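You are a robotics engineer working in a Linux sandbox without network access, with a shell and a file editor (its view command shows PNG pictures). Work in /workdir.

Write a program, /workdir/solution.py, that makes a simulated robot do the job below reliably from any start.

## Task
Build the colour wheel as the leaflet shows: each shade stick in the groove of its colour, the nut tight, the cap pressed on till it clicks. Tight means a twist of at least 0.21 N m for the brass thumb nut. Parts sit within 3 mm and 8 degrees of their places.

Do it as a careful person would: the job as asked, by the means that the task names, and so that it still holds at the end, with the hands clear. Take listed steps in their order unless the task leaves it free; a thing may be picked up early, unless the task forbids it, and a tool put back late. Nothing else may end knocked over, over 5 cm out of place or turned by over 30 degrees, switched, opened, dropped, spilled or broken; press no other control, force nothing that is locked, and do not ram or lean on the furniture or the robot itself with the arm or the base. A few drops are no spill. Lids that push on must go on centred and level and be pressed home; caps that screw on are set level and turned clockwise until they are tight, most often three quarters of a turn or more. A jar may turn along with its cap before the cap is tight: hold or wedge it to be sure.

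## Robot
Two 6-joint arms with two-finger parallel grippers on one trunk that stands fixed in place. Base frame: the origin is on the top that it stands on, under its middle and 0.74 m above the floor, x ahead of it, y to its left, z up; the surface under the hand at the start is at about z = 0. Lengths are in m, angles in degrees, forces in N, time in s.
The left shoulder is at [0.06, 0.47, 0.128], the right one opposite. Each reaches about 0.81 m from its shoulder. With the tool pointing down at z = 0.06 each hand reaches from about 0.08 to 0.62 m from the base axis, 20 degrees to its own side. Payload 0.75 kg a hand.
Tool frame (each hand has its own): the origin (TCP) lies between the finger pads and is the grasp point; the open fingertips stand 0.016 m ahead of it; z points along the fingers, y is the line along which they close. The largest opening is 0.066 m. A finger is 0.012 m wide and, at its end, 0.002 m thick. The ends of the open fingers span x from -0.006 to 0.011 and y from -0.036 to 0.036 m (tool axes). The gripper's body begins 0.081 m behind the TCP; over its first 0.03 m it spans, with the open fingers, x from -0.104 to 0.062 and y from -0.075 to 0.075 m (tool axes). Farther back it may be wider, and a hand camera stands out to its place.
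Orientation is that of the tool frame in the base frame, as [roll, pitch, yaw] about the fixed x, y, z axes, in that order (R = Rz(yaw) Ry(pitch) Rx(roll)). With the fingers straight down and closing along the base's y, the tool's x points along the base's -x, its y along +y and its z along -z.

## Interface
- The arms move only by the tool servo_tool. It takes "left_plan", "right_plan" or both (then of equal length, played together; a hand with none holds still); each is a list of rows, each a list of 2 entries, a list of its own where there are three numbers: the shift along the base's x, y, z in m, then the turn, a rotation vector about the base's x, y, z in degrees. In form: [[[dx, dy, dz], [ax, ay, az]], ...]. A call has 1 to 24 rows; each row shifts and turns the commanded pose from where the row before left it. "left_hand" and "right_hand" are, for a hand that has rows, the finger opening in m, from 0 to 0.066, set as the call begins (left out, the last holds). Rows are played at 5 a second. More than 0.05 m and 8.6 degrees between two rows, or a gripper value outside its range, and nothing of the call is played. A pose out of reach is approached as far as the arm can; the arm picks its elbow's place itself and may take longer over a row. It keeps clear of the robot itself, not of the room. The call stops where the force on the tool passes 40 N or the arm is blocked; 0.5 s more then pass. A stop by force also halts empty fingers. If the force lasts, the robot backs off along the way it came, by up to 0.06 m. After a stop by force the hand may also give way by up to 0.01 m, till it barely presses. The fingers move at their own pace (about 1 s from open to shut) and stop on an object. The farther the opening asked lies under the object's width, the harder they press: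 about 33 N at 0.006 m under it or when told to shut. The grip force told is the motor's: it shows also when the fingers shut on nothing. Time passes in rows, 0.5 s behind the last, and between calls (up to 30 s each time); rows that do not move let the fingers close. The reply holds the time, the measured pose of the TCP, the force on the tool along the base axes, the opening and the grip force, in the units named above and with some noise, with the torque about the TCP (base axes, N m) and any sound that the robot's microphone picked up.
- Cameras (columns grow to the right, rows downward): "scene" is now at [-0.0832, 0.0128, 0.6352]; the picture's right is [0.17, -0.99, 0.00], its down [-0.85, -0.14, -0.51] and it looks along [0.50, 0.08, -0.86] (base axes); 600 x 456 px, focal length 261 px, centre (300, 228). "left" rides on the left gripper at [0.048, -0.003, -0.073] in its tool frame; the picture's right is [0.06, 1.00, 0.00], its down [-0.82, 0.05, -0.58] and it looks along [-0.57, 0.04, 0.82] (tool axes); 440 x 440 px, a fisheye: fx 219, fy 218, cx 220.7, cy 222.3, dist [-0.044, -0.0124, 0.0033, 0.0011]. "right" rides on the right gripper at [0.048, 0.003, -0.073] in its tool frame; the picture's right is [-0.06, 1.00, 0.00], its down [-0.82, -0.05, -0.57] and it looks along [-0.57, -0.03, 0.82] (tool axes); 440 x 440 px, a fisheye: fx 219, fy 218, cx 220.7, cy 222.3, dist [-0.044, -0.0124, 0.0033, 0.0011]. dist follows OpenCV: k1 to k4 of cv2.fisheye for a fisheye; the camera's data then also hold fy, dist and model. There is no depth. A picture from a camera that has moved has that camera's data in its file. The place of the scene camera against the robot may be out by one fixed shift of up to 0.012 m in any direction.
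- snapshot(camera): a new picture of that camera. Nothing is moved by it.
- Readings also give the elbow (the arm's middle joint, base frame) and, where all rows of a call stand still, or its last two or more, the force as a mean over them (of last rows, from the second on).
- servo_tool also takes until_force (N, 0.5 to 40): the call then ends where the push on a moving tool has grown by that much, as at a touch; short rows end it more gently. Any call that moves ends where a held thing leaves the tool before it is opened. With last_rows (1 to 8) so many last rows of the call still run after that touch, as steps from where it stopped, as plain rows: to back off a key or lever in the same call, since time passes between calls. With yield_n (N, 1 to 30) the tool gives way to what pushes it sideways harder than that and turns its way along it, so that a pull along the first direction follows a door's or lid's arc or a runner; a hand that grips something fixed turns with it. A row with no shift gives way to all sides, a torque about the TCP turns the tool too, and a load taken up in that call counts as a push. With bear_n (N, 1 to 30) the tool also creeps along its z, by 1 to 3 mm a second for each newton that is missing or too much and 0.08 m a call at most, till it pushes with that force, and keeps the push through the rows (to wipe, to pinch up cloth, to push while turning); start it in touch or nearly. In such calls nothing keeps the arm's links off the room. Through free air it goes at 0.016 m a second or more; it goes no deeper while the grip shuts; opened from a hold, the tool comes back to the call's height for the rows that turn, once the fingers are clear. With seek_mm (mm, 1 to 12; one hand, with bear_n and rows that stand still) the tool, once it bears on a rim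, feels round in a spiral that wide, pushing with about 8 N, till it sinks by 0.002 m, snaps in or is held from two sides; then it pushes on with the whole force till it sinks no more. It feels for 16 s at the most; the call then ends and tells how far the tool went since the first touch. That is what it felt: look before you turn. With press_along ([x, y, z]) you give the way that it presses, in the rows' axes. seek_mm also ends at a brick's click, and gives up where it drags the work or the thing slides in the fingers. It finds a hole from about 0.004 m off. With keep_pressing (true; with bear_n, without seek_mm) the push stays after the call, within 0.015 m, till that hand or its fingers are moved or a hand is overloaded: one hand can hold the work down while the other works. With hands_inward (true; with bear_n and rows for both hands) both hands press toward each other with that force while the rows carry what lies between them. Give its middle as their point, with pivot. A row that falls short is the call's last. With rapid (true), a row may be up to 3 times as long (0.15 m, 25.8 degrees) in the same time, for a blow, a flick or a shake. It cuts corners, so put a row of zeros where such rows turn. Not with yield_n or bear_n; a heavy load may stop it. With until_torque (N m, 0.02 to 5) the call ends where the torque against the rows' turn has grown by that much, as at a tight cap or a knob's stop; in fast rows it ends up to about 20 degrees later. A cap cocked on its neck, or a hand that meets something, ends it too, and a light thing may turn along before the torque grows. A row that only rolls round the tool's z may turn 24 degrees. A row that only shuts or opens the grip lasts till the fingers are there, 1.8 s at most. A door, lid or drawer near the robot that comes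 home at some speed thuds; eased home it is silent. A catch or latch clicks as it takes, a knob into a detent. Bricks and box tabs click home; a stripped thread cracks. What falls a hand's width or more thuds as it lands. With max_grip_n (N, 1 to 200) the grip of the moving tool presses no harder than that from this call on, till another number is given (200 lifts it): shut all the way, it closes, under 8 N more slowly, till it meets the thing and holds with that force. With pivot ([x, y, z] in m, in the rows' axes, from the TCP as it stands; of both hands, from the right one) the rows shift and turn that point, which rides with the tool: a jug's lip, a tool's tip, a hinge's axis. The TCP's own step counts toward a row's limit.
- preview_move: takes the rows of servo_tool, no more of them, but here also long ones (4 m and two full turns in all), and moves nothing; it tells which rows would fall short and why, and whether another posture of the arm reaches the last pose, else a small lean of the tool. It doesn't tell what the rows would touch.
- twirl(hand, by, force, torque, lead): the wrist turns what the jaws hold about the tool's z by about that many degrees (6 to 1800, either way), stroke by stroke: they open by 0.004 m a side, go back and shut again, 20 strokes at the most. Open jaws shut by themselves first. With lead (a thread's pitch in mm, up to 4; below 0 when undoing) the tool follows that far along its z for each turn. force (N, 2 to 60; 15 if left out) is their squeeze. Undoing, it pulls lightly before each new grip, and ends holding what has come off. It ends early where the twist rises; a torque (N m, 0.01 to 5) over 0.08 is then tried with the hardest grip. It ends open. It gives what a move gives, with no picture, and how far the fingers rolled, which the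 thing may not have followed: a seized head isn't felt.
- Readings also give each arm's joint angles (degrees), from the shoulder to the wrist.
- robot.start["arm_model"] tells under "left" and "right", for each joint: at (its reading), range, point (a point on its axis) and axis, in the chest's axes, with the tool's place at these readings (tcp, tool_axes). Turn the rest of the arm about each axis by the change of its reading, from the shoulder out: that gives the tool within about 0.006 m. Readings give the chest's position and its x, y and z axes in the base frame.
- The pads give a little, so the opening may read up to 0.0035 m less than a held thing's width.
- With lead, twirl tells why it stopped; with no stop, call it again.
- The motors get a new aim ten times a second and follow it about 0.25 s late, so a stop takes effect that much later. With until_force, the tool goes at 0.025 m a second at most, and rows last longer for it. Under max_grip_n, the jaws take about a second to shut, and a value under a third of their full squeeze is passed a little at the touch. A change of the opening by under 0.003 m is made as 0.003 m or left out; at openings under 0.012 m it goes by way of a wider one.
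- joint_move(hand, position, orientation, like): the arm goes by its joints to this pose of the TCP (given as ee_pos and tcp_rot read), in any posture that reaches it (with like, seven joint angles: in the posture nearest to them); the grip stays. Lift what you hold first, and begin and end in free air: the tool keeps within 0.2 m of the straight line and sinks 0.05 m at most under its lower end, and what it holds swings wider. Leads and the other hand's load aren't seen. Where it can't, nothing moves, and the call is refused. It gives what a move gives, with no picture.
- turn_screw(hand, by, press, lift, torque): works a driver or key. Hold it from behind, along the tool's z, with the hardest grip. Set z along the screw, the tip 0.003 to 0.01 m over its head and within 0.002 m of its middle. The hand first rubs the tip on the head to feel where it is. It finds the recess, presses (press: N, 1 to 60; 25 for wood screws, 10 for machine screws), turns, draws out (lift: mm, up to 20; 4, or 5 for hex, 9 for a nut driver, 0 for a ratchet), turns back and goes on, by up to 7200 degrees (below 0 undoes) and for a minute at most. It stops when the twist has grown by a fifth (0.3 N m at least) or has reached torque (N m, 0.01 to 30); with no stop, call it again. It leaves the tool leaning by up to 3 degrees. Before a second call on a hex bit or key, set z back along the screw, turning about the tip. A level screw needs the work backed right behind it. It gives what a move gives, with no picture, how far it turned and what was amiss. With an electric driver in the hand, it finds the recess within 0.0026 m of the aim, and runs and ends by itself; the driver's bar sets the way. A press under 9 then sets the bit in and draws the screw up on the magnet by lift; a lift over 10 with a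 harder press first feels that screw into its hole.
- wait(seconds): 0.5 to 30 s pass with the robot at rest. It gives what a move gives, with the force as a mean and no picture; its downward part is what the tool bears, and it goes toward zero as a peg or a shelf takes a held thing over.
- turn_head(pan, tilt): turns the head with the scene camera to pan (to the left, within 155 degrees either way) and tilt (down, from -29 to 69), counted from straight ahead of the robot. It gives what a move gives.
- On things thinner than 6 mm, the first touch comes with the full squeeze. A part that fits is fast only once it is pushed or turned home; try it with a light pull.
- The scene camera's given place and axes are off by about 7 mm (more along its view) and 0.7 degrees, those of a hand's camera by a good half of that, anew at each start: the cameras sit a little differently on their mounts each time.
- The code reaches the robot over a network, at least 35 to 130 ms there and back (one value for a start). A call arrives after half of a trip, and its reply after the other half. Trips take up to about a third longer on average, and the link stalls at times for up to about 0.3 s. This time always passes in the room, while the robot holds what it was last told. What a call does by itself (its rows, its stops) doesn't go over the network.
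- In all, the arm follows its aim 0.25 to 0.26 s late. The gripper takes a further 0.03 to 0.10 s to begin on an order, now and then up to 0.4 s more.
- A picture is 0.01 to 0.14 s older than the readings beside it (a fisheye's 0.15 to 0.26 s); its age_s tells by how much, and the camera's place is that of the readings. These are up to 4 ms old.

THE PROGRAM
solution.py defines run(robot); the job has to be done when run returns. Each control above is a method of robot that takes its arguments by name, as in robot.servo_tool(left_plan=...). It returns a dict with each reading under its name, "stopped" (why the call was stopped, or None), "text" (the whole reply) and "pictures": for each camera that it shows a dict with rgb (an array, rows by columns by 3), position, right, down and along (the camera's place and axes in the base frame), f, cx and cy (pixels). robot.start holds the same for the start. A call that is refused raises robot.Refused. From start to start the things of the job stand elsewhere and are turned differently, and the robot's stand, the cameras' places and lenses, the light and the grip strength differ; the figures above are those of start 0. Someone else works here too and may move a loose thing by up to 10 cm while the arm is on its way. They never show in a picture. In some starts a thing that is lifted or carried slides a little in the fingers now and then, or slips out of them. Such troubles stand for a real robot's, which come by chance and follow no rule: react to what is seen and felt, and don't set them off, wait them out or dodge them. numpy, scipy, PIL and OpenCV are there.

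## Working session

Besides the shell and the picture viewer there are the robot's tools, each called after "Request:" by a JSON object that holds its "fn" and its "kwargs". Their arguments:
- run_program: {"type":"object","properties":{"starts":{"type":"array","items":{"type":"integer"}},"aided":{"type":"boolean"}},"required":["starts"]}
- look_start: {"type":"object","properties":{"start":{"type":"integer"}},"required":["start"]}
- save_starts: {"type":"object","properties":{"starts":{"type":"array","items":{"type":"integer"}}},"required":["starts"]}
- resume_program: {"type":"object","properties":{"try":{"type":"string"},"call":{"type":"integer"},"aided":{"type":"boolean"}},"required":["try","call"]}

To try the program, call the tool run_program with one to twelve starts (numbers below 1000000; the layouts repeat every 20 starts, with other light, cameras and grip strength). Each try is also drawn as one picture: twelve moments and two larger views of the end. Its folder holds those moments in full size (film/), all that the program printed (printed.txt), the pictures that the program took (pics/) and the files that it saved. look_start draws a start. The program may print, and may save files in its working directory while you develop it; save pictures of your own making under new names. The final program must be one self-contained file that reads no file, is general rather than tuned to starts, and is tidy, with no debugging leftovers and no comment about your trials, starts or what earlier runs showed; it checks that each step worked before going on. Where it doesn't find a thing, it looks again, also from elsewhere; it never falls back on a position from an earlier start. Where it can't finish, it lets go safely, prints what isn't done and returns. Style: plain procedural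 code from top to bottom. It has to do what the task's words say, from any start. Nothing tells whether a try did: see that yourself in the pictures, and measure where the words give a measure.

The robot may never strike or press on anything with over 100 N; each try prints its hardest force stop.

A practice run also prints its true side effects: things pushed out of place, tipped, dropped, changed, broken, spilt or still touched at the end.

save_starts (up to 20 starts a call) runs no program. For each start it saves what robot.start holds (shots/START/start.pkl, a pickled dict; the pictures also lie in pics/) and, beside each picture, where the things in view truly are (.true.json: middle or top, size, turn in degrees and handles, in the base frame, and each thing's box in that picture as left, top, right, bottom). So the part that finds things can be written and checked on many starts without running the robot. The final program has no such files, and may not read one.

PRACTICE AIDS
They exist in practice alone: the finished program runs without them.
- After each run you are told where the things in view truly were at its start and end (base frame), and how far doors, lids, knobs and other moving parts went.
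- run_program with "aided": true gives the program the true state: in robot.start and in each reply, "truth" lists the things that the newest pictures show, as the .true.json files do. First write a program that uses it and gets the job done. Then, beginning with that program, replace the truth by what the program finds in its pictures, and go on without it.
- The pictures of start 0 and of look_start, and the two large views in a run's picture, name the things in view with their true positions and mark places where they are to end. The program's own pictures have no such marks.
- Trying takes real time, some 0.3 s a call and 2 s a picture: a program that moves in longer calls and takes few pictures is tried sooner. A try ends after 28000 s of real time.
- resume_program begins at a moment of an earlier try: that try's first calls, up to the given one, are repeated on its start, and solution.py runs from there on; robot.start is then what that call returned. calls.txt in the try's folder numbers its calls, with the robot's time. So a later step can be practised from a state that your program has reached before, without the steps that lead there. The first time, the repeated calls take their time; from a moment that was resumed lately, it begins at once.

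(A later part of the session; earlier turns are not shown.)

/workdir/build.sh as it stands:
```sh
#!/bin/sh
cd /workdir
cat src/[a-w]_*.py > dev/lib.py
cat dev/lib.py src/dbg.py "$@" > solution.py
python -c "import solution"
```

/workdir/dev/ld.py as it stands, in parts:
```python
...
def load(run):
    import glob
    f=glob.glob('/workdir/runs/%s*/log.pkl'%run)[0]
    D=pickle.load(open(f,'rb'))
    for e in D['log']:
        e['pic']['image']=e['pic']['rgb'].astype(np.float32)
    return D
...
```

```bash
cd /workdir; cat src/m_nut.py src/n_main.py src/dbg.py src/x9.py
```

```text
# ---------------------------------------------------------------- the washer, the nut and the cap

TIGHT = 0.21
WRIST_FRICTION = 0.06
STROKE = 300 * DEG


def clicked():
    """Whether anything has clicked since the last part was picked up."""
    return any("snap" in sound or "click" in sound for sound in WORLD["heard"])


def bear_down(hand, force, give):
    """Aims ever further below what the tool touches until it pushes with this force, has sunk this far or something clicks."""
    start, height = ARMS[hand]["aim"], hand_pose(hand)[2, 3]
    for depth in np.arange(0.008, force / 500 + 0.005, 0.004):
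        play(hand, [shifted(start, -UP * depth)], rest=2)
        if reading(hand, "force")[2] > force or hand_pose(hand)[2, 3] < height - give or clicked():
            break


def over_post(hand, height):
    """The tool's axes that run most nearly along the post with the TCP this high over the wheel."""
    top, tilt = apply(WORLD["wheel"], UP * height), rotation(np.cross(UP, WORLD["wheel"][:3, 2]))
    for lean in np.arange(0, 25, 0.5) * DEG:
        axes = tilt @ tool_axes(bearing(top - ARMS[hand]["shoulder"]), lean)
        q = posture(hand, frame(axes, top))
        if q is not None and q[2] > 28 * DEG:
            return axes
    raise Trouble("the post is out of reach")


def tips_at(axes, wheel, height):
    """The pose that brings the fingertips on to the post's axis, this high over the wheel."""
    return frame(axes, apply(wheel, UP * height) - axes @ TIP)


def push_washer():
    """Pushes a washer that may hang on the post down it, a fingertip on either side; tells whether it then lies in its place."""
    hand = nearer_hand("washer")
    axes = over_post(hand, POST_HEIGHT + 0.04)
    travel(hand, tips_at(axes, WORLD["wheel"], POST_HEIGHT + 0.02), OPENINGS["washer"])
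    wheel = look_at_wheel(look(hand))
    above = tips_at(axes, wheel, POST_HEIGHT + 0.011)
    set_fingers(hand, 0.013)
    settle(hand, above)
    move(hand, tips_at(axes, wheel, seat("nut")[2, 3] + 0.006), 0.003)
    relax(hand)
    set_fingers(hand, OPENINGS["washer"])
    move(hand, above, 0.01)
    return in_place(look(hand), "washer")


def twist(hand):
    """The torque that the wrist exerts clockwise about the tool, its own friction included."""
    return -reading(hand, "wrist_torque") @ forward(hand, ARMS[hand]["q"])[0][:3, 2]


def twist_home(hand):
    """Turns the seated nut on in small steps till it is amply tight or the fingers slip past its corners.
    Returns the greatest twist that it took, less the wrist's own friction."""
    greatest = 0
    for _ in range(25):
        play(hand, [ARMS[hand]["aim"] @ frame(turn_z(3 * DEG))], rest=2)
        if reading(hand, "gripper_width") < WIDTHS["nut"] - 0.004:
            break
        greatest = max(greatest, twist(hand) - WRIST_FRICTION)
        if greatest > 1.6 * TIGHT or (greatest > TIGHT and twist(hand) < greatest / 2):
            break
    return greatest


def tighten_nut():
    """Screws the nut down stroke by stroke, bearing on it so that the stand cannot turn along."""
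    hand = nearer_hand("nut")
    arm, twists, seated = ARMS[hand], [], False

    def grip(wheel, rise):
        axes = over_post(hand, POST_HEIGHT + 0.012) @ turn_z(-STROKE / 2)
        return frame(axes, apply(wheel @ seat("nut"), UP * (rise + 0.0105)) - 0.0105 * axes[:, 2])

    above = grip(WORLD["wheel"], LOOSE["nut"])
    travel(hand, raised(hand, above, above[2, 3] + 0.02), OPENINGS["nut"])
    for _ in range(18):
        picture = look(hand)
        aside, rise = misplacement(picture, "nut")[:2]
        if aside > 0.003:
            raise Trouble("the nut is not on the post")
        if twists and rise < 0.0025 and max(twists) > TIGHT * (1.35 if len(twists) < 3 else 1):
            move(hand, raised(hand, above, above[2, 3] + 0.02), 0.01)
            print("The nut took a twist of %.2f N m." % max(twists))
            return
        goal = grip(look_at_wheel(picture), rise)
        step(hand, goal)
        if np.linalg.norm(gap(goal, hand_pose(hand))[:2]) > 0.0015:
            settle(hand, goal, 0.001)
        relax(hand)
        set_fingers(hand, 0.0, max_grip_n=200)
        bear_down(hand, 13, 0.003)
        start = arm["q"][5]
        if seated:
            twists.append(twist_home(hand))
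            seated = twists[-1] > 0.1
        else:
            seated = bool(play(hand, [arm["aim"] @ frame(turn_z(STROKE * k / 3)) for k in (1, 2, 3)], until_torque=0.15)["stopped"])
        relax(hand)
        set_fingers(hand, OPENINGS["nut"])
        back = (start - arm["q"][5]) * (arm["axes"][5] @ arm["tcp"][:3, 2])
        play(hand, [arm["aim"] @ frame(turn_z(back * k / 3)) for k in (1, 2, 3)], rest=2)
    raise Trouble("the nut does not get tight")


def press_cap(hand=None):
    """Presses the cap home with the hand that holds it, or else from above with shut fingers."""
    if hand:
        set_fingers(hand, 0.0, max_grip_n=200)
        relax(hand)
        bear_down(hand, 30, 0.008)
        relax(hand)
        leave(hand)
    if not clicked():
        top = seat("cap")[2, 3] + LOOSE["cap"] + height_of("cap")
        hand = nearer_hand("cap")
        axes = over_post(hand, top + 0.03)
        travel(hand, tips_at(axes, WORLD["wheel"], top + 0.012), OPENINGS["cap"])
        goal = tips_at(axes, look_at_wheel(look(hand)), top + 0.002)
        set_fingers(hand, 0.0)
        settle(hand, goal)
        relax(hand)
        bear_down(hand, 32, 0.012)
        relax(hand)
        move(hand, shifted(goal, UP * 0.01), 0.01)
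        set_fingers(hand, OPENINGS["cap"])
        if not (clicked() and in_place(look(hand), "cap")):
            raise Trouble("the cap does not click")


# ---------------------------------------------------------------- the job

def free_hand(hand):
    """Rids a hand of its load without letting it fall, and lifts it clear."""
    arm = ARMS[hand]
    relax(hand)
    if arm["load"] and reading(hand, "gripper_width") < 0.006:
        arm.update(load=None, held=np.eye(4))
    if arm["load"]:
        if arm["load"] in SHAPES and on_post(hand_pose(hand) @ arm["held"], 0.003 if arm["load"] == "cap" else 0.01):
            let_go(hand)
        else:
            set_down(hand)
    elif reading(hand, "grip_force") > 3:
        set_fingers(hand, min(reading(hand, "gripper_width") + 0.016, 0.066))
        move(hand, raised(hand, hand_pose(hand), hand_pose(hand)[2, 3] + 0.025), 0.01)


def view_place(name):
    """A close picture of a part's place on the wheel, once the head has seen where the wheel stands."""
    rough, score = spot_wheel(look_over())
    if score > 0.5 and np.linalg.norm(gap(rough, WORLD["wheel"]) * np.repeat([1, 0.08], 3)) > 0.015:
        WORLD["wheel"] = rough
    return look_down(apply(WORLD["wheel"] @ seat(name), outline(name).mean(0)), 0.13, 15 * (name in SHAPES))


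def check_sticks():
    """A stick that neither a view of the whole wheel nor a closer one shows in its groove no longer counts as built."""
    picture = look_down(WORLD["wheel"][:3, 3], 0.16)
    strays = [colour for colour in COLOURS if not (in_place(picture, colour) or in_place(view_place(colour), colour))]
    WORLD["built"] = [name for name in WORLD["built"] if name not in strays]
    if strays:
        raise Trouble("the %s is not seen in its groove" % title(strays[0]))


def there_after_all(name):
    """Frees the hands after trouble, and tells whether the part is in its place or can be pushed there."""
    for hand in HANDS:
        free_hand(hand)
    if in_place(view_place(name), name):
        return True
    may_hang = on_post(WORLD["places"][name], -0.004) if name in WORLD["places"] else WORLD["attempt"] > 1
    return name == "washer" and may_hang and push_washer()


def build(name):
    """Brings a part to its place and makes it fast there.
    The sticks are checked before the cover is fetched, and again if that may have disturbed them."""
    hand, again = None, WORLD["attempt"] > 0
    if not (again and there_after_all(name)):
        if name == "cover" and not again:
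            check_sticks()
        if again or name in SHAPES or name not in WORLD["places"]:
            locate(name)
        close_by = np.linalg.norm((WORLD["places"][name] - WORLD["wheel"])[:2, 3]) < 0.15
        hand, hold = pick(name)
        if name == "cover" and (again or close_by):
            check_sticks()
        (seat_stick if name in COLOURS else put_on_post)(hand, hold)
    WORLD["built"].append(name)
    WORLD["places"].pop(name, None)
    if name == "nut":
        tighten_nut()
    if name == "cap":
        press_cap(hand)


def build_all():
    """Builds the parts in their order; after any trouble it starts anew with the first one that is missing."""
    attempts = dict.fromkeys(PARTS, 0)
    while len(WORLD["built"]) < len(PARTS):
        name = next(name for name in PARTS if name not in WORLD["built"])
        if attempts[name] == 8:
            raise Trouble("the %s could not be put in its place" % title(name))
        WORLD["attempt"] = attempts[name]
        attempts[name] += 1
        try:
            build(name)
        except (Trouble, np.linalg.LinAlgError, WORLD["robot"].Refused) as trouble:
            WORLD["built"] = [other for other in WORLD["built"] if other != name]
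            print("Trouble with the %s: %s." % (title(name), trouble))


def run(robot):
    set_up(robot)
    try:
        get_ready()
        build_all()
        check_sticks()
        print("The wheel is built: the sticks lie in their grooves, the nut is tight and the cap has clicked.")
    except (Trouble, np.linalg.LinAlgError, robot.Refused) as trouble:
        print("Stopped: %s. Not done: %s." % (trouble, ", ".join(title(name) for name in PARTS if name not in WORLD["built"]) or "the last check"))
    for hand in HANDS:
        try:
            free_hand(hand)
            park(hand)
        except (Trouble, np.linalg.LinAlgError, robot.Refused) as trouble:
            print("The %s hand is not clear: %s." % (hand, trouble))

# ---------------------------------------------------------------- debugging
import pickle, time, traceback
np.set_printoptions(precision=2, suppress=True, linewidth=220)
LOG = []; TRACE = []
def mm(T): return (T[:3, 3] * 1e3).round(1)
def eul(T): return Rotation.from_matrix(T[:3, :3]).as_euler("xyz", True).round(1)
def ps(T): return "None" if T is None else "%s %s" % (mm(T), eul(T))
def tr(*a): TRACE.append("[%.0f] " % WORLD["reply"]["time"] + " ".join(map(str, a)))
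def say(*a): tr(*a); print(TRACE[-1])
def er(h, goal):
    e = gap(goal, hand_pose(h)); return "err %s %s F %s" % ((e[:3] * 1e3).round(1), (e[3:] / DEG).round(1), reading(h, "force"))
def extra(r):
    return [l for l in r["text"].split("\n") if not l.startswith(("left_", "right_", "chest", "head pan", "time:", "stops so far", "left joints allow", "right joints allow"))]
def snap(): return pickle.dumps(({k: v for k, v in WORLD.items() if k not in ("robot", "reply")}, ARMS))
def restore(robot, blob):
    w, a = pickle.loads(blob); WORLD.clear(); WORLD.update(heard=[], shift=w.get("scene shift"), attempt=0, dice=np.random.RandomState(0)); WORLD.update(w, robot=robot, reply=robot.start); ARMS.update(a)
def wrap_fn(name, after):
    f = globals()[name]
    def g(*a, **k):
        r = f(*a, **k); after(r, *a, **k); return r
    globals()[name] = g
CALLS = [0]
def _looked(p, camera):
    CALLS[0] += 1
    if 0: tr("   camgap", (gap(camera_pose(p) @ inverse(ARMS[camera]["told_mount"]), forward(camera, p["q"])[0]) * np.repeat([1e3, 1 / DEG], 3)).round(1))
    LOG.append(dict(pic={k: v for k, v in p.items() if k != "image"}, camera=camera, time=WORLD["reply"]["time"], state=snap(), call=CALLS[0])); tr("look", len(LOG) - 1, camera, "call", CALLS[0])
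def _noted(r, _):
    CALLS[0] += 1
    if extra(r) or r["stopped"]: tr("   !", r["stopped"], extra(r))
wrap_fn("look", _looked); wrap_fn("note", _noted)
STEPS = []; _step = step
def step(h, g):
    q0 = ARMS[h]["q"].copy(); goal = line(h, q0, g)[-1]; r = _step(h, g); tr("   step", er(h, g))
    STEPS.append((h, q0, goal, solve(h, ARMS[h]["aim"], goal), ARMS[h]["q"].copy())); return r
wrap_fn("travel", lambda r, h, g, *a: tr("  travel", h, ps(g), er(h, g)))
wrap_fn("set_fingers", lambda r, h, o, **k: tr("   fingers", o, r, reading(h, "grip_force")))
wrap_fn("see_stick", lambda r, p, c, T, reach: tr("   see", c, None if r is None else ps(inverse(T) @ r), "at", ps(r)))
wrap_fn("measure_wheel", lambda r, p, *a: tr("   wheel", ps(inverse(WORLD["wheel"]) @ p["pose"] @ r[0]), r[2]))
wrap_fn("look_at_load", lambda r, h, *a: tr("   held", ps(ARMS[h]["held"]), "in seat", ps(inverse(WORLD["wheel"] @ seat(ARMS[h]["load"])) @ hand_pose(h) @ ARMS[h]["held"])))
wrap_fn("plan", lambda r, c, *a: tr("PLAN", c, round(r[0], 1), round(r[1], 1), r[2], ps(r[3])))
_see = see
def see(p, n, T, reach, loose=False):
    r = _see(p, n, T, reach, loose)
    if n in SHAPES: tr("   see", n, None if r is None else ps(inverse(T) @ r), "at", ps(r), "share %.2f" % SHARE[0])
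    return r
SHARE = [0]
wrap_fn("see_round", lambda r, *a: SHARE.__setitem__(0, r[1]))
wrap_fn("see_round_anyhow", lambda r, p, n, T: tr("   anyhow", n, ps(r[0]), round(r[1], 2), shows_paint(p, r[0], n)))
wrap_fn("calibrate", lambda r: tr("   calib cost %.1f" % r.cost, ps(WORLD["wheel"])))
_route = route
def route(*a):
    r = _route(*a)
    if r is None: pickle.dump((snap(), a), open("route.pkl", "wb")); tr("   NO ROUTE")
    return r
def save():
    pickle.dump(dict(log=LOG, state=snap(), steps=STEPS), open("log.pkl", "wb")); open("trace.txt", "w").write("\n".join(TRACE) + "\n")
def truths(*words):
    r = WORLD["robot"].snapshot(camera="scene"); CALLS[0] += 1
    for t in r.get("truth") or []:
        if any(w in t["name"] for w in words): say("   T", t["name"], t.get("centre"), t.get("foot_top_z"), "yaw", t.get("yaw"), "tilt", t.get("tilt"))
def mark(tag):
    pickle.dump(snap(), open("mark_%s.pkl" % tag, "wb")); say("MARK", tag, "call", CALLS[0])
def resume(robot, run, tag, call):
    import glob
    restore(robot, pickle.load(open(glob.glob("/workdir/runs/%s/mark_%s.pkl" % (run, tag))[0], "rb"))); CALLS[0] = call
    note(robot.wait(seconds=0.5))
def nut_view(hand, z):
    p = look(hand); wheel = look_at_wheel(p); T, sh = see_round(p, "nut", wheel @ frame(None, UP * z), 14, 0.006, 0.005)
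    say("  nut", mm(inverse(wheel) @ T), round(sh, 2), "wheel", ps(wheel)); return wheel, (inverse(wheel) @ T)[2, 3]

wrap_fn("misplacement", lambda r, p, n: tr("   misplaced", n, r * [1e3, 1e3, 1 / DEG, 1 / DEG]))
wrap_fn("bear_down", lambda r, h, f, g: tr("   bear", f, reading(h, "force"), "depth %.0f" % (1e3 * (forward(h, ARMS[h]["q"] + lag(h, ARMS[h]["q"], 0))[0] - ARMS[h]["aim"])[2, 3])))
wrap_fn("twist", lambda r, h: tr("     torque %.3f q5 %.1f" % (r, ARMS[h]["q"][5] / DEG), reading(h, "gripper_width"), reading(h, "force")))
wrap_fn("play", lambda r, h, *a, **k: "until_torque" in k and twist(h))
wrap_fn("twist_home", lambda r, h: tr("   twist %.3f" % r))
wrap_fn("build", lambda r, n, *a: (tr("BUILT", n, "call", CALLS[0]), pickle.dump(snap(), open("mark_%s.pkl" % n, "wb"))))
wrap_fn("get_ready", lambda r: (tr("READY call", CALLS[0], ps(WORLD["wheel"]), len(WORLD["places"])), pickle.dump(snap(), open("mark_ready.pkl", "wb"))))
wrap_fn("inspect", lambda r, n, g, t: tr("  INSPECT", n, ps(g), r))
_print = print
def print(*a):
    if not (a and a[0] is (TRACE or [0])[-1]): tr("PRINT", *a)
    _print("[%.0f]" % WORLD["reply"]["time"], *a)
_run = run
def run(robot):
    try: _run(robot)
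    except Exception: traceback.print_exc()
    tr("END"); save()
def resume_look(robot, run, index):
    e = pickle.load(open("/workdir/runs/%s/log.pkl" % run, "rb"))["log"][index]
    restore(robot, e["state"]); CALLS[0] = e["call"]; note(robot.wait(seconds=0.5))
def hand_truths(hand, *words):
    r = WORLD["robot"].snapshot(camera=hand); CALLS[0] += 1
    say("   T", [(t["name"], t.get("centre"), t.get("yaw"), t.get("tilt")) for t in r.get("truth") or [] if any(w in t["name"] for w in words)])

CASES = {549: ("068_start616", 109, "cover", 0), 571: ("068_start616", 112, "cover", 1), 734: ("068_start613", 146, "washer", 1), 622: ("068_start613", 127, "washer", 0)}
def run(robot):
    try:
        t = round(robot.start["time"]); key = min(CASES, key=lambda k: abs(k - t))
        folder, index, last, tried = CASES[key]
        resume_look(robot, folder, index)
        attempts = {n: int(n in WORLD["built"]) for n in PARTS}; attempts[last] = tried
        if key == 571:
            try: check_sticks()
            except Trouble as trouble: print("Trouble", trouble)
        while last not in WORLD["built"]:
            name = next(name for name in PARTS if name not in WORLD["built"])
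            if attempts[name] == 4: break
            WORLD["attempt"] = attempts[name]; attempts[name] += 1
            try: build(name)
            except Trouble as trouble:
                WORLD["built"] = [other for other in WORLD["built"] if other != name]
                print("Trouble with the %s: %s." % (title(name), trouble))
        check_sticks(); print("done", WORLD["built"][-3:])
        for hand in HANDS: free_hand(hand); park(hand)
    except Exception: traceback.print_exc()
    tr("END"); save()
```

```bash
cd /workdir; cat runs/070_start616/printed.txt | tail -20; grep -v PLAN runs/070_start616/trace.txt | grep -n "INSPECT\|PRINT\|look \|!" | tail -90 | cut -c1-200; cat dev/strip.py dev/off.py
```

```text
[608] Trouble the grey stick is not seen in its groove
[1115] Trouble with the grey stick: the grey stick is not to be found.
[1616] Trouble with the grey stick: the grey stick is not to be found.
[1679] Trouble with the grey stick: stopped (left hand): the force on the tool passed its limit at 48 N (the readings are from after the stop).
Traceback (most recent call last):
  File "solution.py", line 2101, in run
    check_sticks(); print("done", WORLD["built"][-3:])
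    ~~~~~~~~~~~~^^
  File "solution.py", line 1922, in check_sticks
    raise Trouble("the %s is not seen in its groove" % title(strays[0]))
<run_path>.Trouble: the grey stick is not seen in its groove
404:[1115] PRINT Trouble with the grey stick: the grey stick is not to be found.
406:[1128] look 48 scene call 568
408:[1133] look 49 left call 570
413:[1137] look 50 scene call 572
415:[1147] look 51 left call 575
423:[1147]   INSPECT grey [193.9 284.5  20. ] [  0.   0. -48.] False
425:[1160] look 52 left call 578
433:[1160]   INSPECT grey [199.9 288.5   9.5] [  0.   0. -48.] False
435:[1171] look 53 left call 581
443:[1171]   INSPECT grey [179.9 268.5  52. ] [  0.   0. -48.] False
445:[1182] look 54 left call 583
448:[1196] look 55 right call 586
456:[1196]   INSPECT grey [ 169.8 -229.4   52. ] [ 0.  0. 72.] False
458:[1205] look 56 right call 588
466:[1205]   INSPECT grey [ 161.8 -251.4   52. ] [ 0.  0. 72.] False
469:[1220] look 57 left call 591
477:[1220]   INSPECT grey [349.3  18.6   9.5] [ 0.  0. 36.] False
479:[1232] look 58 left call 593
481:[1241] look 59 left call 595
489:[1241]   INSPECT grey [347.3 -15.4   9.5] [ 0.  0. 36.] False
491:[1251] look 60 left call 597
499:[1251]   INSPECT grey [339.3  -5.4  20. ] [ 0.  0. 36.] False
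501:[1266] look 61 left call 601
509:[1266]   INSPECT grey [213.8 -13.4  52. ] [ 0.  0. 72.] False
512:[1280] look 62 right call 604
515:[1294] look 63 left call 607
523:[1294]   INSPECT grey [303.8  18.6  52. ] [ 0.  0. 72.] False
525:[1304] look 64 left call 609
533:[1304]   INSPECT grey [314.2  53.4  52. ] [   0.    0. -108.] False
535:[1315] look 65 left call 612
543:[1315]   INSPECT grey [323.8  72.6  20. ] [ 0.  0. 72.] False
546:[1330] look 66 right call 615
549:[1345] look 67 left call 618
557:[1345]   INSPECT grey [233. 192.  52.] [0. 0. 0.] False
559:[1356] look 68 left call 621
567:[1356]   INSPECT grey [201.9 306.5   9.5] [  0.   0. -48.] False
569:[1368] look 69 left call 624
577:[1368]   INSPECT grey [-20.1 256.5  52. ] [  0.   0. -48.] False
580:[1383] look 70 right call 627
582:[1394] look 71 right call 630
590:[1394]   INSPECT grey [ 338.7 -227.4    9.5] [  0.   0. 144.] False
592:[1408] look 72 right call 634
600:[1408]   INSPECT grey [ 328.7 -221.4   20. ] [  0.   0. 144.] False
603:[1422] look 73 left call 637
611:[1422]   INSPECT grey [230.2 167.4   9.5] [   0.    0. -108.] False
613:[1435] look 74 left call 639
615:[1452] look 75 left call 643
623:[1452]   INSPECT grey [209.5 320.6   9.5] [  0.   0. -60.] False
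625:[1466] look 76 left call 647
633:[1466]   INSPECT grey [217.5 306.6  20. ] [  0.   0. -60.] False
635:[1476] look 77 left call 649
643:[1476]   INSPECT grey [233.5 276.6  52. ] [  0.   0. -60.] False
646:[1490] look 78 right call 652
649:[1504] look 79 left call 655
657:[1504]   INSPECT grey [432.2 121.4  52. ] [   0.    0. -108.] False
659:[1514] look 80 left call 657
667:[1514]   INSPECT grey [281. 176.  52.] [0. 0. 0.] False
669:[1524] look 81 left call 659
677:[1524]   INSPECT grey [295. 144.  52.] [0. 0. 0.] False
679:[1536] look 82 left call 661
681:[1547] look 83 left call 664
689:[1547]   INSPECT grey [79.5 99.4  9.5] [ 0.  0. 60.] False
691:[1557] look 84 left call 666
699:[1557]   INSPECT grey [ 85.5 111.4  20. ] [ 0.  0. 60.] False
701:[1568] look 85 left call 669
709:[1568]   INSPECT grey [ 95.5 137.4  52. ] [ 0.  0. 60.] False
712:[1581] look 86 right call 672
714:[1592] look 87 right call 674
722:[1592]   INSPECT grey [184.6 -81.2  52. ] [  0.   0. -84.] False
724:[1604] look 88 right call 676
732:[1604]   INSPECT grey [184.6 -45.2  20. ] [  0.   0. -84.] False
734:[1616] look 89 right call 678
742:[1616]   INSPECT grey [186.6 -51.2   9.5] [  0.   0. -84.] False
743:[1616] PRINT Trouble with the grey stick: the grey stick is not to be found.
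745:[1629] look 90 scene call 682
747:[1635] look 91 left call 684
752:[1639] look 92 scene call 686
754:[1650] look 93 left call 689
762:[1650]   INSPECT grey [193.9 284.5  20. ] [  0.   0. -48.] False
764:[1662] look 94 left call 692
766:[1662]   INSPECT grey [199.9 288.5   9.5] [  0.   0. -48.] True
768:[1674] look 95 left call 696
771:[1676] look 96 left call 699
774:[1679]    ! stopped (left hand): the force on the tool passed its limit at 48 N (the readings are from after the stop); the commanded pose is now the measured one ['stopped (left hand): the force 
775:[1679] PRINT Trouble with the grey stick: stopped (left hand): the force on the tool passed its limit at 48 N (the readings are from after the stop).
777:[1685] look 97 left call 706
788:[1690] look 98 scene call 709
790:[1695] look 99 right call 711
819:[1699] look 100 scene call 713
821:[1704] look 101 left call 715
"""Contact sheet of a run's pictures between two picture numbers: strip.py RUN first last [size]."""
import sys, json, glob, os
import numpy as np, cv2
run, a, b = sys.argv[1], int(sys.argv[2]), int(sys.argv[3])
size = int(sys.argv[4]) if len(sys.argv) > 4 else 220
box = [int(v) for v in sys.argv[5].split(",")] if len(sys.argv) > 5 else None
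files = sorted(glob.glob("/workdir/runs/%s/pics/*.png" % run), key=lambda f: int(os.path.basename(f).split("_")[0]))
files = [f for f in files if a <= int(os.path.basename(f).split("_")[0]) <= b]
tiles = []
for f in files:
    im = cv2.imread(f)
    if box and "scene" not in f:
        im = im[box[1]:box[3], box[0]:box[2]]
    t = cv2.resize(im, (size, size), interpolation=cv2.INTER_AREA if im.shape[0] > size else cv2.INTER_CUBIC)
    cv2.putText(t, os.path.basename(f)[:-4], (3, 14), 0, 0.45, (0, 255, 255), 1)
    tiles.append(t)
per = 1320 // size
tiles += [np.zeros_like(tiles[0])] * (-len(tiles) % per)
cv2.imwrite("/tmp/strip.png", np.vstack([np.hstack(tiles[i:i + per]) for i in range(0, len(tiles), per)]))
print(len(files))
import sys; sys.path.insert(0,'/workdir')
from dev.ld import *
from dev.lib import *
import json, time
class R: pass
def truth(s):
    tr=json.load(open(f'/workdir/shots/{s}/pics/000_scene.true.json')); return tr['things'] if isinstance(tr,dict) else tr
def begin(s, places=True):
    r=R(); r.start=pickle.load(open(f'/workdir/shots/{s}/start.pkl','rb')); set_up(r); P={}
    for t in truth(s):
        w=t['name'].split()
        if w[-1]=='stick': P[w[0]]=frame(turn_z(t['yaw']*DEG),np.r_[t['centre'][:2],0.02])@frame(None,[-0.033,0,0]); yaw=t['yaw'] if w[0]=='red' else locals().get('yaw')
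        elif w[-1] in SHAPES: P[w[-1]]=frame(None,np.r_[t['centre'][:2],t['foot_top_z'][0]])
        elif w[-1]=='stand': WORLD['wheel']=frame(turn_z((t['yaw']+90)*DEG),np.r_[t['centre'][:2],0.0475])
    WORLD['mat']=frame(turn_z((yaw-90)*DEG),np.r_[np.mean([P[c][:2,3] for c in COLOURS],0),0])
    if places: WORLD['places']=P
    p=dict(r.start['pictures']['scene']); p['pose']=camera_pose(p); p['image']=p['rgb'].astype(np.float32)
    return p,P
def at(D,i):
    w,a=pickle.loads(D['log'][i]['state']); WORLD.clear(); WORLD.update(attempt=0, dice=np.random.RandomState(0)); WORLD.update(w); ARMS.update(a); return D['log'][i]['pic']
def draw(im,p,pts,s=1,col=(0,0,255)):
    for u,v in pixels(p,pts): cv2.circle(im,(int(round(((u+.5)*s-.5)*16)),int(round(((v+.5)*s-.5)*16))),10,col,-1,cv2.LINE_AA,4)
```

```bash
cd /workdir; grep -v PLAN runs/070_start616/trace.txt | sed -n '413,434p;752,778p' | cut -c1-220; python3 - <<'E'
import pickle, cv2, numpy as np
D=pickle.load(open('runs/070_start616/log.pkl','rb'))
ims=[cv2.resize(D['log'][i]['pic']['rgb'][120:340,110:330],(440,440),interpolation=cv2.INTER_CUBIC)[...,::-1] for i in (51,52,53,93,94,96)]
cv2.imwrite('/tmp/a.png',np.vstack([np.hstack(ims[:3]),np.hstack(ims[3:])]))
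E
```

```text
[1137] look 50 scene call 572
[1147]   travel left [233.2 267.3  73.4] [-180.     0.  -173.4] err [-1.2 -1.1  0.7] [-0.   0.1 -0.1] F [-5.   8.3 -1.1]
[1147] look 51 left call 575
[1147]    see grey [ 0.4 -0.6  0.6] [ 0.3 -2.3  1.9] at [193.7 283.8  20.6] [  0.3  -2.3 -46.1]
[1147]    see grey [-1.2 -1.9  9.7] [ 0.9 -2.8  1.8] at [193.7 284.1  19.2] [  0.9  -2.8 -46.2]
[1147]    see grey None at None
[1147]    see grey None at None
[1147]    see grey [ 0.4 -0.6  0.6] [ 0.3 -2.3  1.9] at [193.7 283.8  20.6] [  0.3  -2.3 -46.1]
[1147]    see grey None at None
[1147]    see grey None at None
[1147]   INSPECT grey [193.9 284.5  20. ] [  0.   0. -48.] False
[1160]   travel left [237.5 253.2  62.9] [-180.     0.   128.2] err [-0.4 -0.2  0.4] [-0.1  0.1 -0.3] F [ 2.7 -1.4  6.2]
[1160] look 52 left call 578
[1160]    see grey [-0.4 -8.3  8.4] [-0.8 -2.5  2.6] at [193.5 283.2  17.9] [ -0.8  -2.5 -45.4]
[1160]    see grey None at None
[1160]    see grey None at None
[1160]    see grey None at None
[1160]    see grey None at None
[1160]    see grey None at None
[1160]    see grey None at None
[1160]   INSPECT grey [199.9 288.5   9.5] [  0.   0. -48.] False
[1171]   travel left [221.1 224.1 101.5] [180.  -10.  122.2] err [-0.7 -0.4 -0. ] [-0.   0.2 -0.2] F [-5.   9.4 -1.7]
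[1639] look 92 scene call 686
[1650]   travel left [231.2 248.8  73.4] [180.    0.  126.6] err [-0.3 -0.4 -0.4] [-0.   0.1  0. ] F [ 1.4 -0.7  6. ]
[1650] look 93 left call 689
[1650]    see grey [ 1.  -0.6  0. ] [-0.1 -1.1  2.2] at [194.1 283.4  20. ] [ -0.1  -1.1 -45.8]
[1650]    see grey None at None
[1650]    see grey None at None
[1650]    see grey None at None
[1650]    see grey None at None
[1650]    see grey None at None
[1650]    see grey None at None
[1650]   INSPECT grey [193.9 284.5  20. ] [  0.   0. -48.] False
[1662]   travel left [230.2 247.   62.9] [180.    0.   98.2] err [-0.2 -0.8 -0.5] [-0.1  0.  -0.2] F [1.9 0.1 5.8]
[1662] look 94 left call 692
[1662]    see grey [-0.  -8.4 10.7] [-0.8 -0.4  2.6] at [193.7 282.9  20.2] [ -0.8  -0.4 -45.4]
[1662]   INSPECT grey [199.9 288.5   9.5] [  0.   0. -48.] True
[1674]   travel left [237.9 238.1  64.9] [180.    7.  134.6] err [ 0.2 -0.7  0.3] [ 0.  -0.   0.3] F [ 0.7 -1.9  6. ]
[1674] look 95 left call 696
[1674]    see grey [-0.3  0.8 -0.4] [ 0.  -0.9 -0.4] at [194.  283.7  19.8] [  0.   -0.9 -45.8]
[1676]    step err [0.  0.1 0.1] [ 0.  -0.  -0.1] F [ 1.3 -1.   5.1]
[1676] look 96 left call 699
[1676]    see grey [0.2 0.  0.4] [ 0.  -0.8  0.1] at [194.2 283.6  20.3] [  0.   -0.8 -45.7]
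[1678]    step err [ 0.1  0.3 -6. ] [ 0.3  0.1 -0.1] F [-6.5  4.8 36.5]
[1679]    ! stopped (left hand): the force on the tool passed its limit at 48 N (the readings are from after the stop); the commanded pose is now the measured one ['stopped (left hand): the force on the tool passed its l
[1679] PRINT Trouble with the grey stick: stopped (left hand): the force on the tool passed its limit at 48 N (the readings are from after the stop).
[1685]   travel left [269.3  11.  131.9] [180.   15.  113.9] err [-2.1  2.8 -3.8] [ 0.6  0.3 -0. ] F [-5.2 12.7 -2.8]
[1685] look 97 left call 706
[1685]    wheel [ 0.6 -0.9 -0.3] [-0.1 -0.  -0.1] 154
```

View /tmp/a.png

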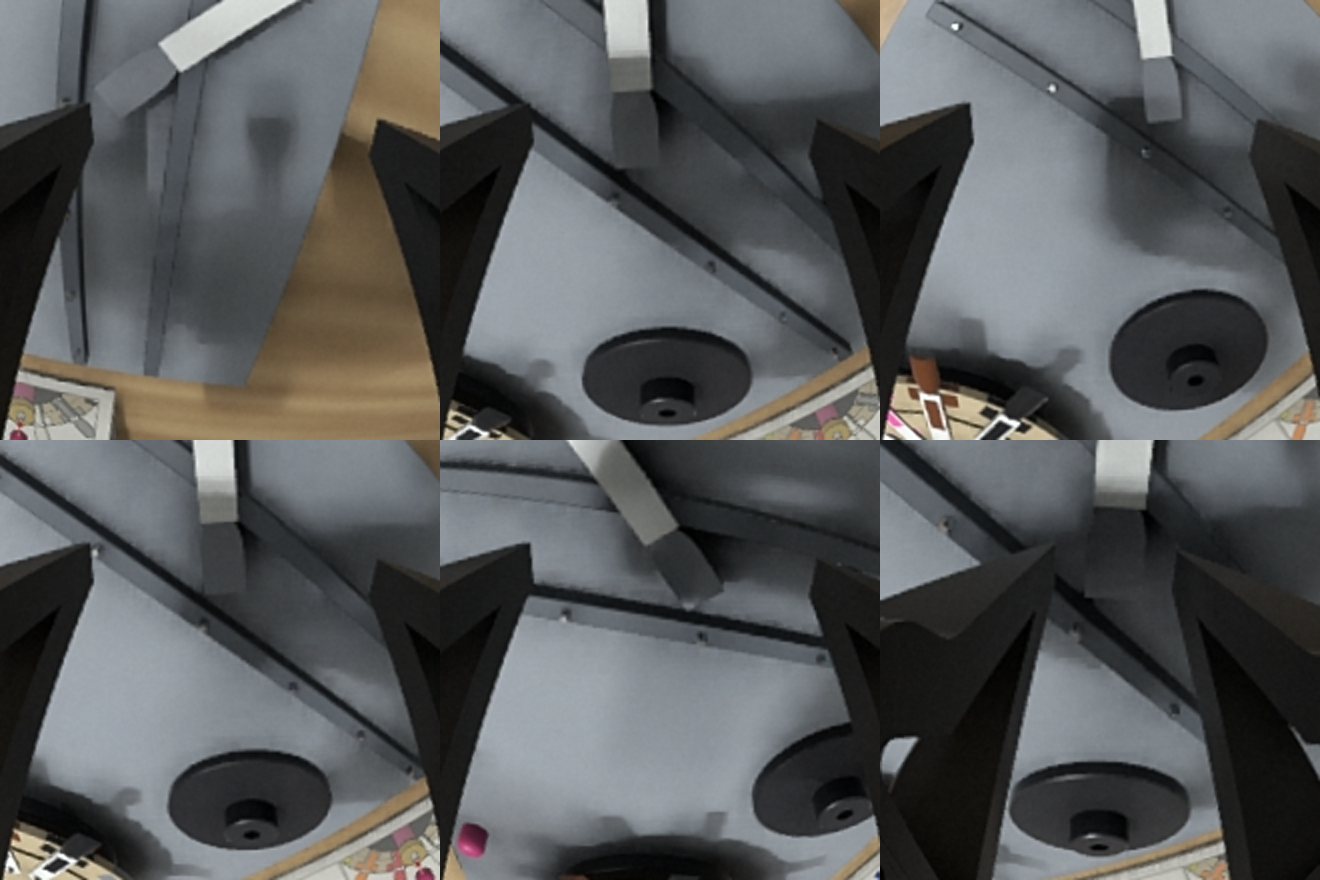

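```bash
cd /workdir; ./build.sh; cat dev/scan.sh
```

```text
#!/bin/sh
for r in "$@"; do
  echo "== $r"
  grep "wheel \[" $r/trace.txt | sed 's/  */ /g' | awk -F'[][]' '$2>95{split($4,a," "); split($6,b," "); if ((a[1]*a[1]+a[2]*a[2]>16) && $7+0>45) print "  moved", $0}' | cut -c1-100 | head -3
  grep "NO ROUTE\|INSPECT.*False\|   ! " $r/trace.txt | grep -v "torque grew\|heard: snap" | sed 's/  */ /g' | cut -c1-150 | head -6
done
```

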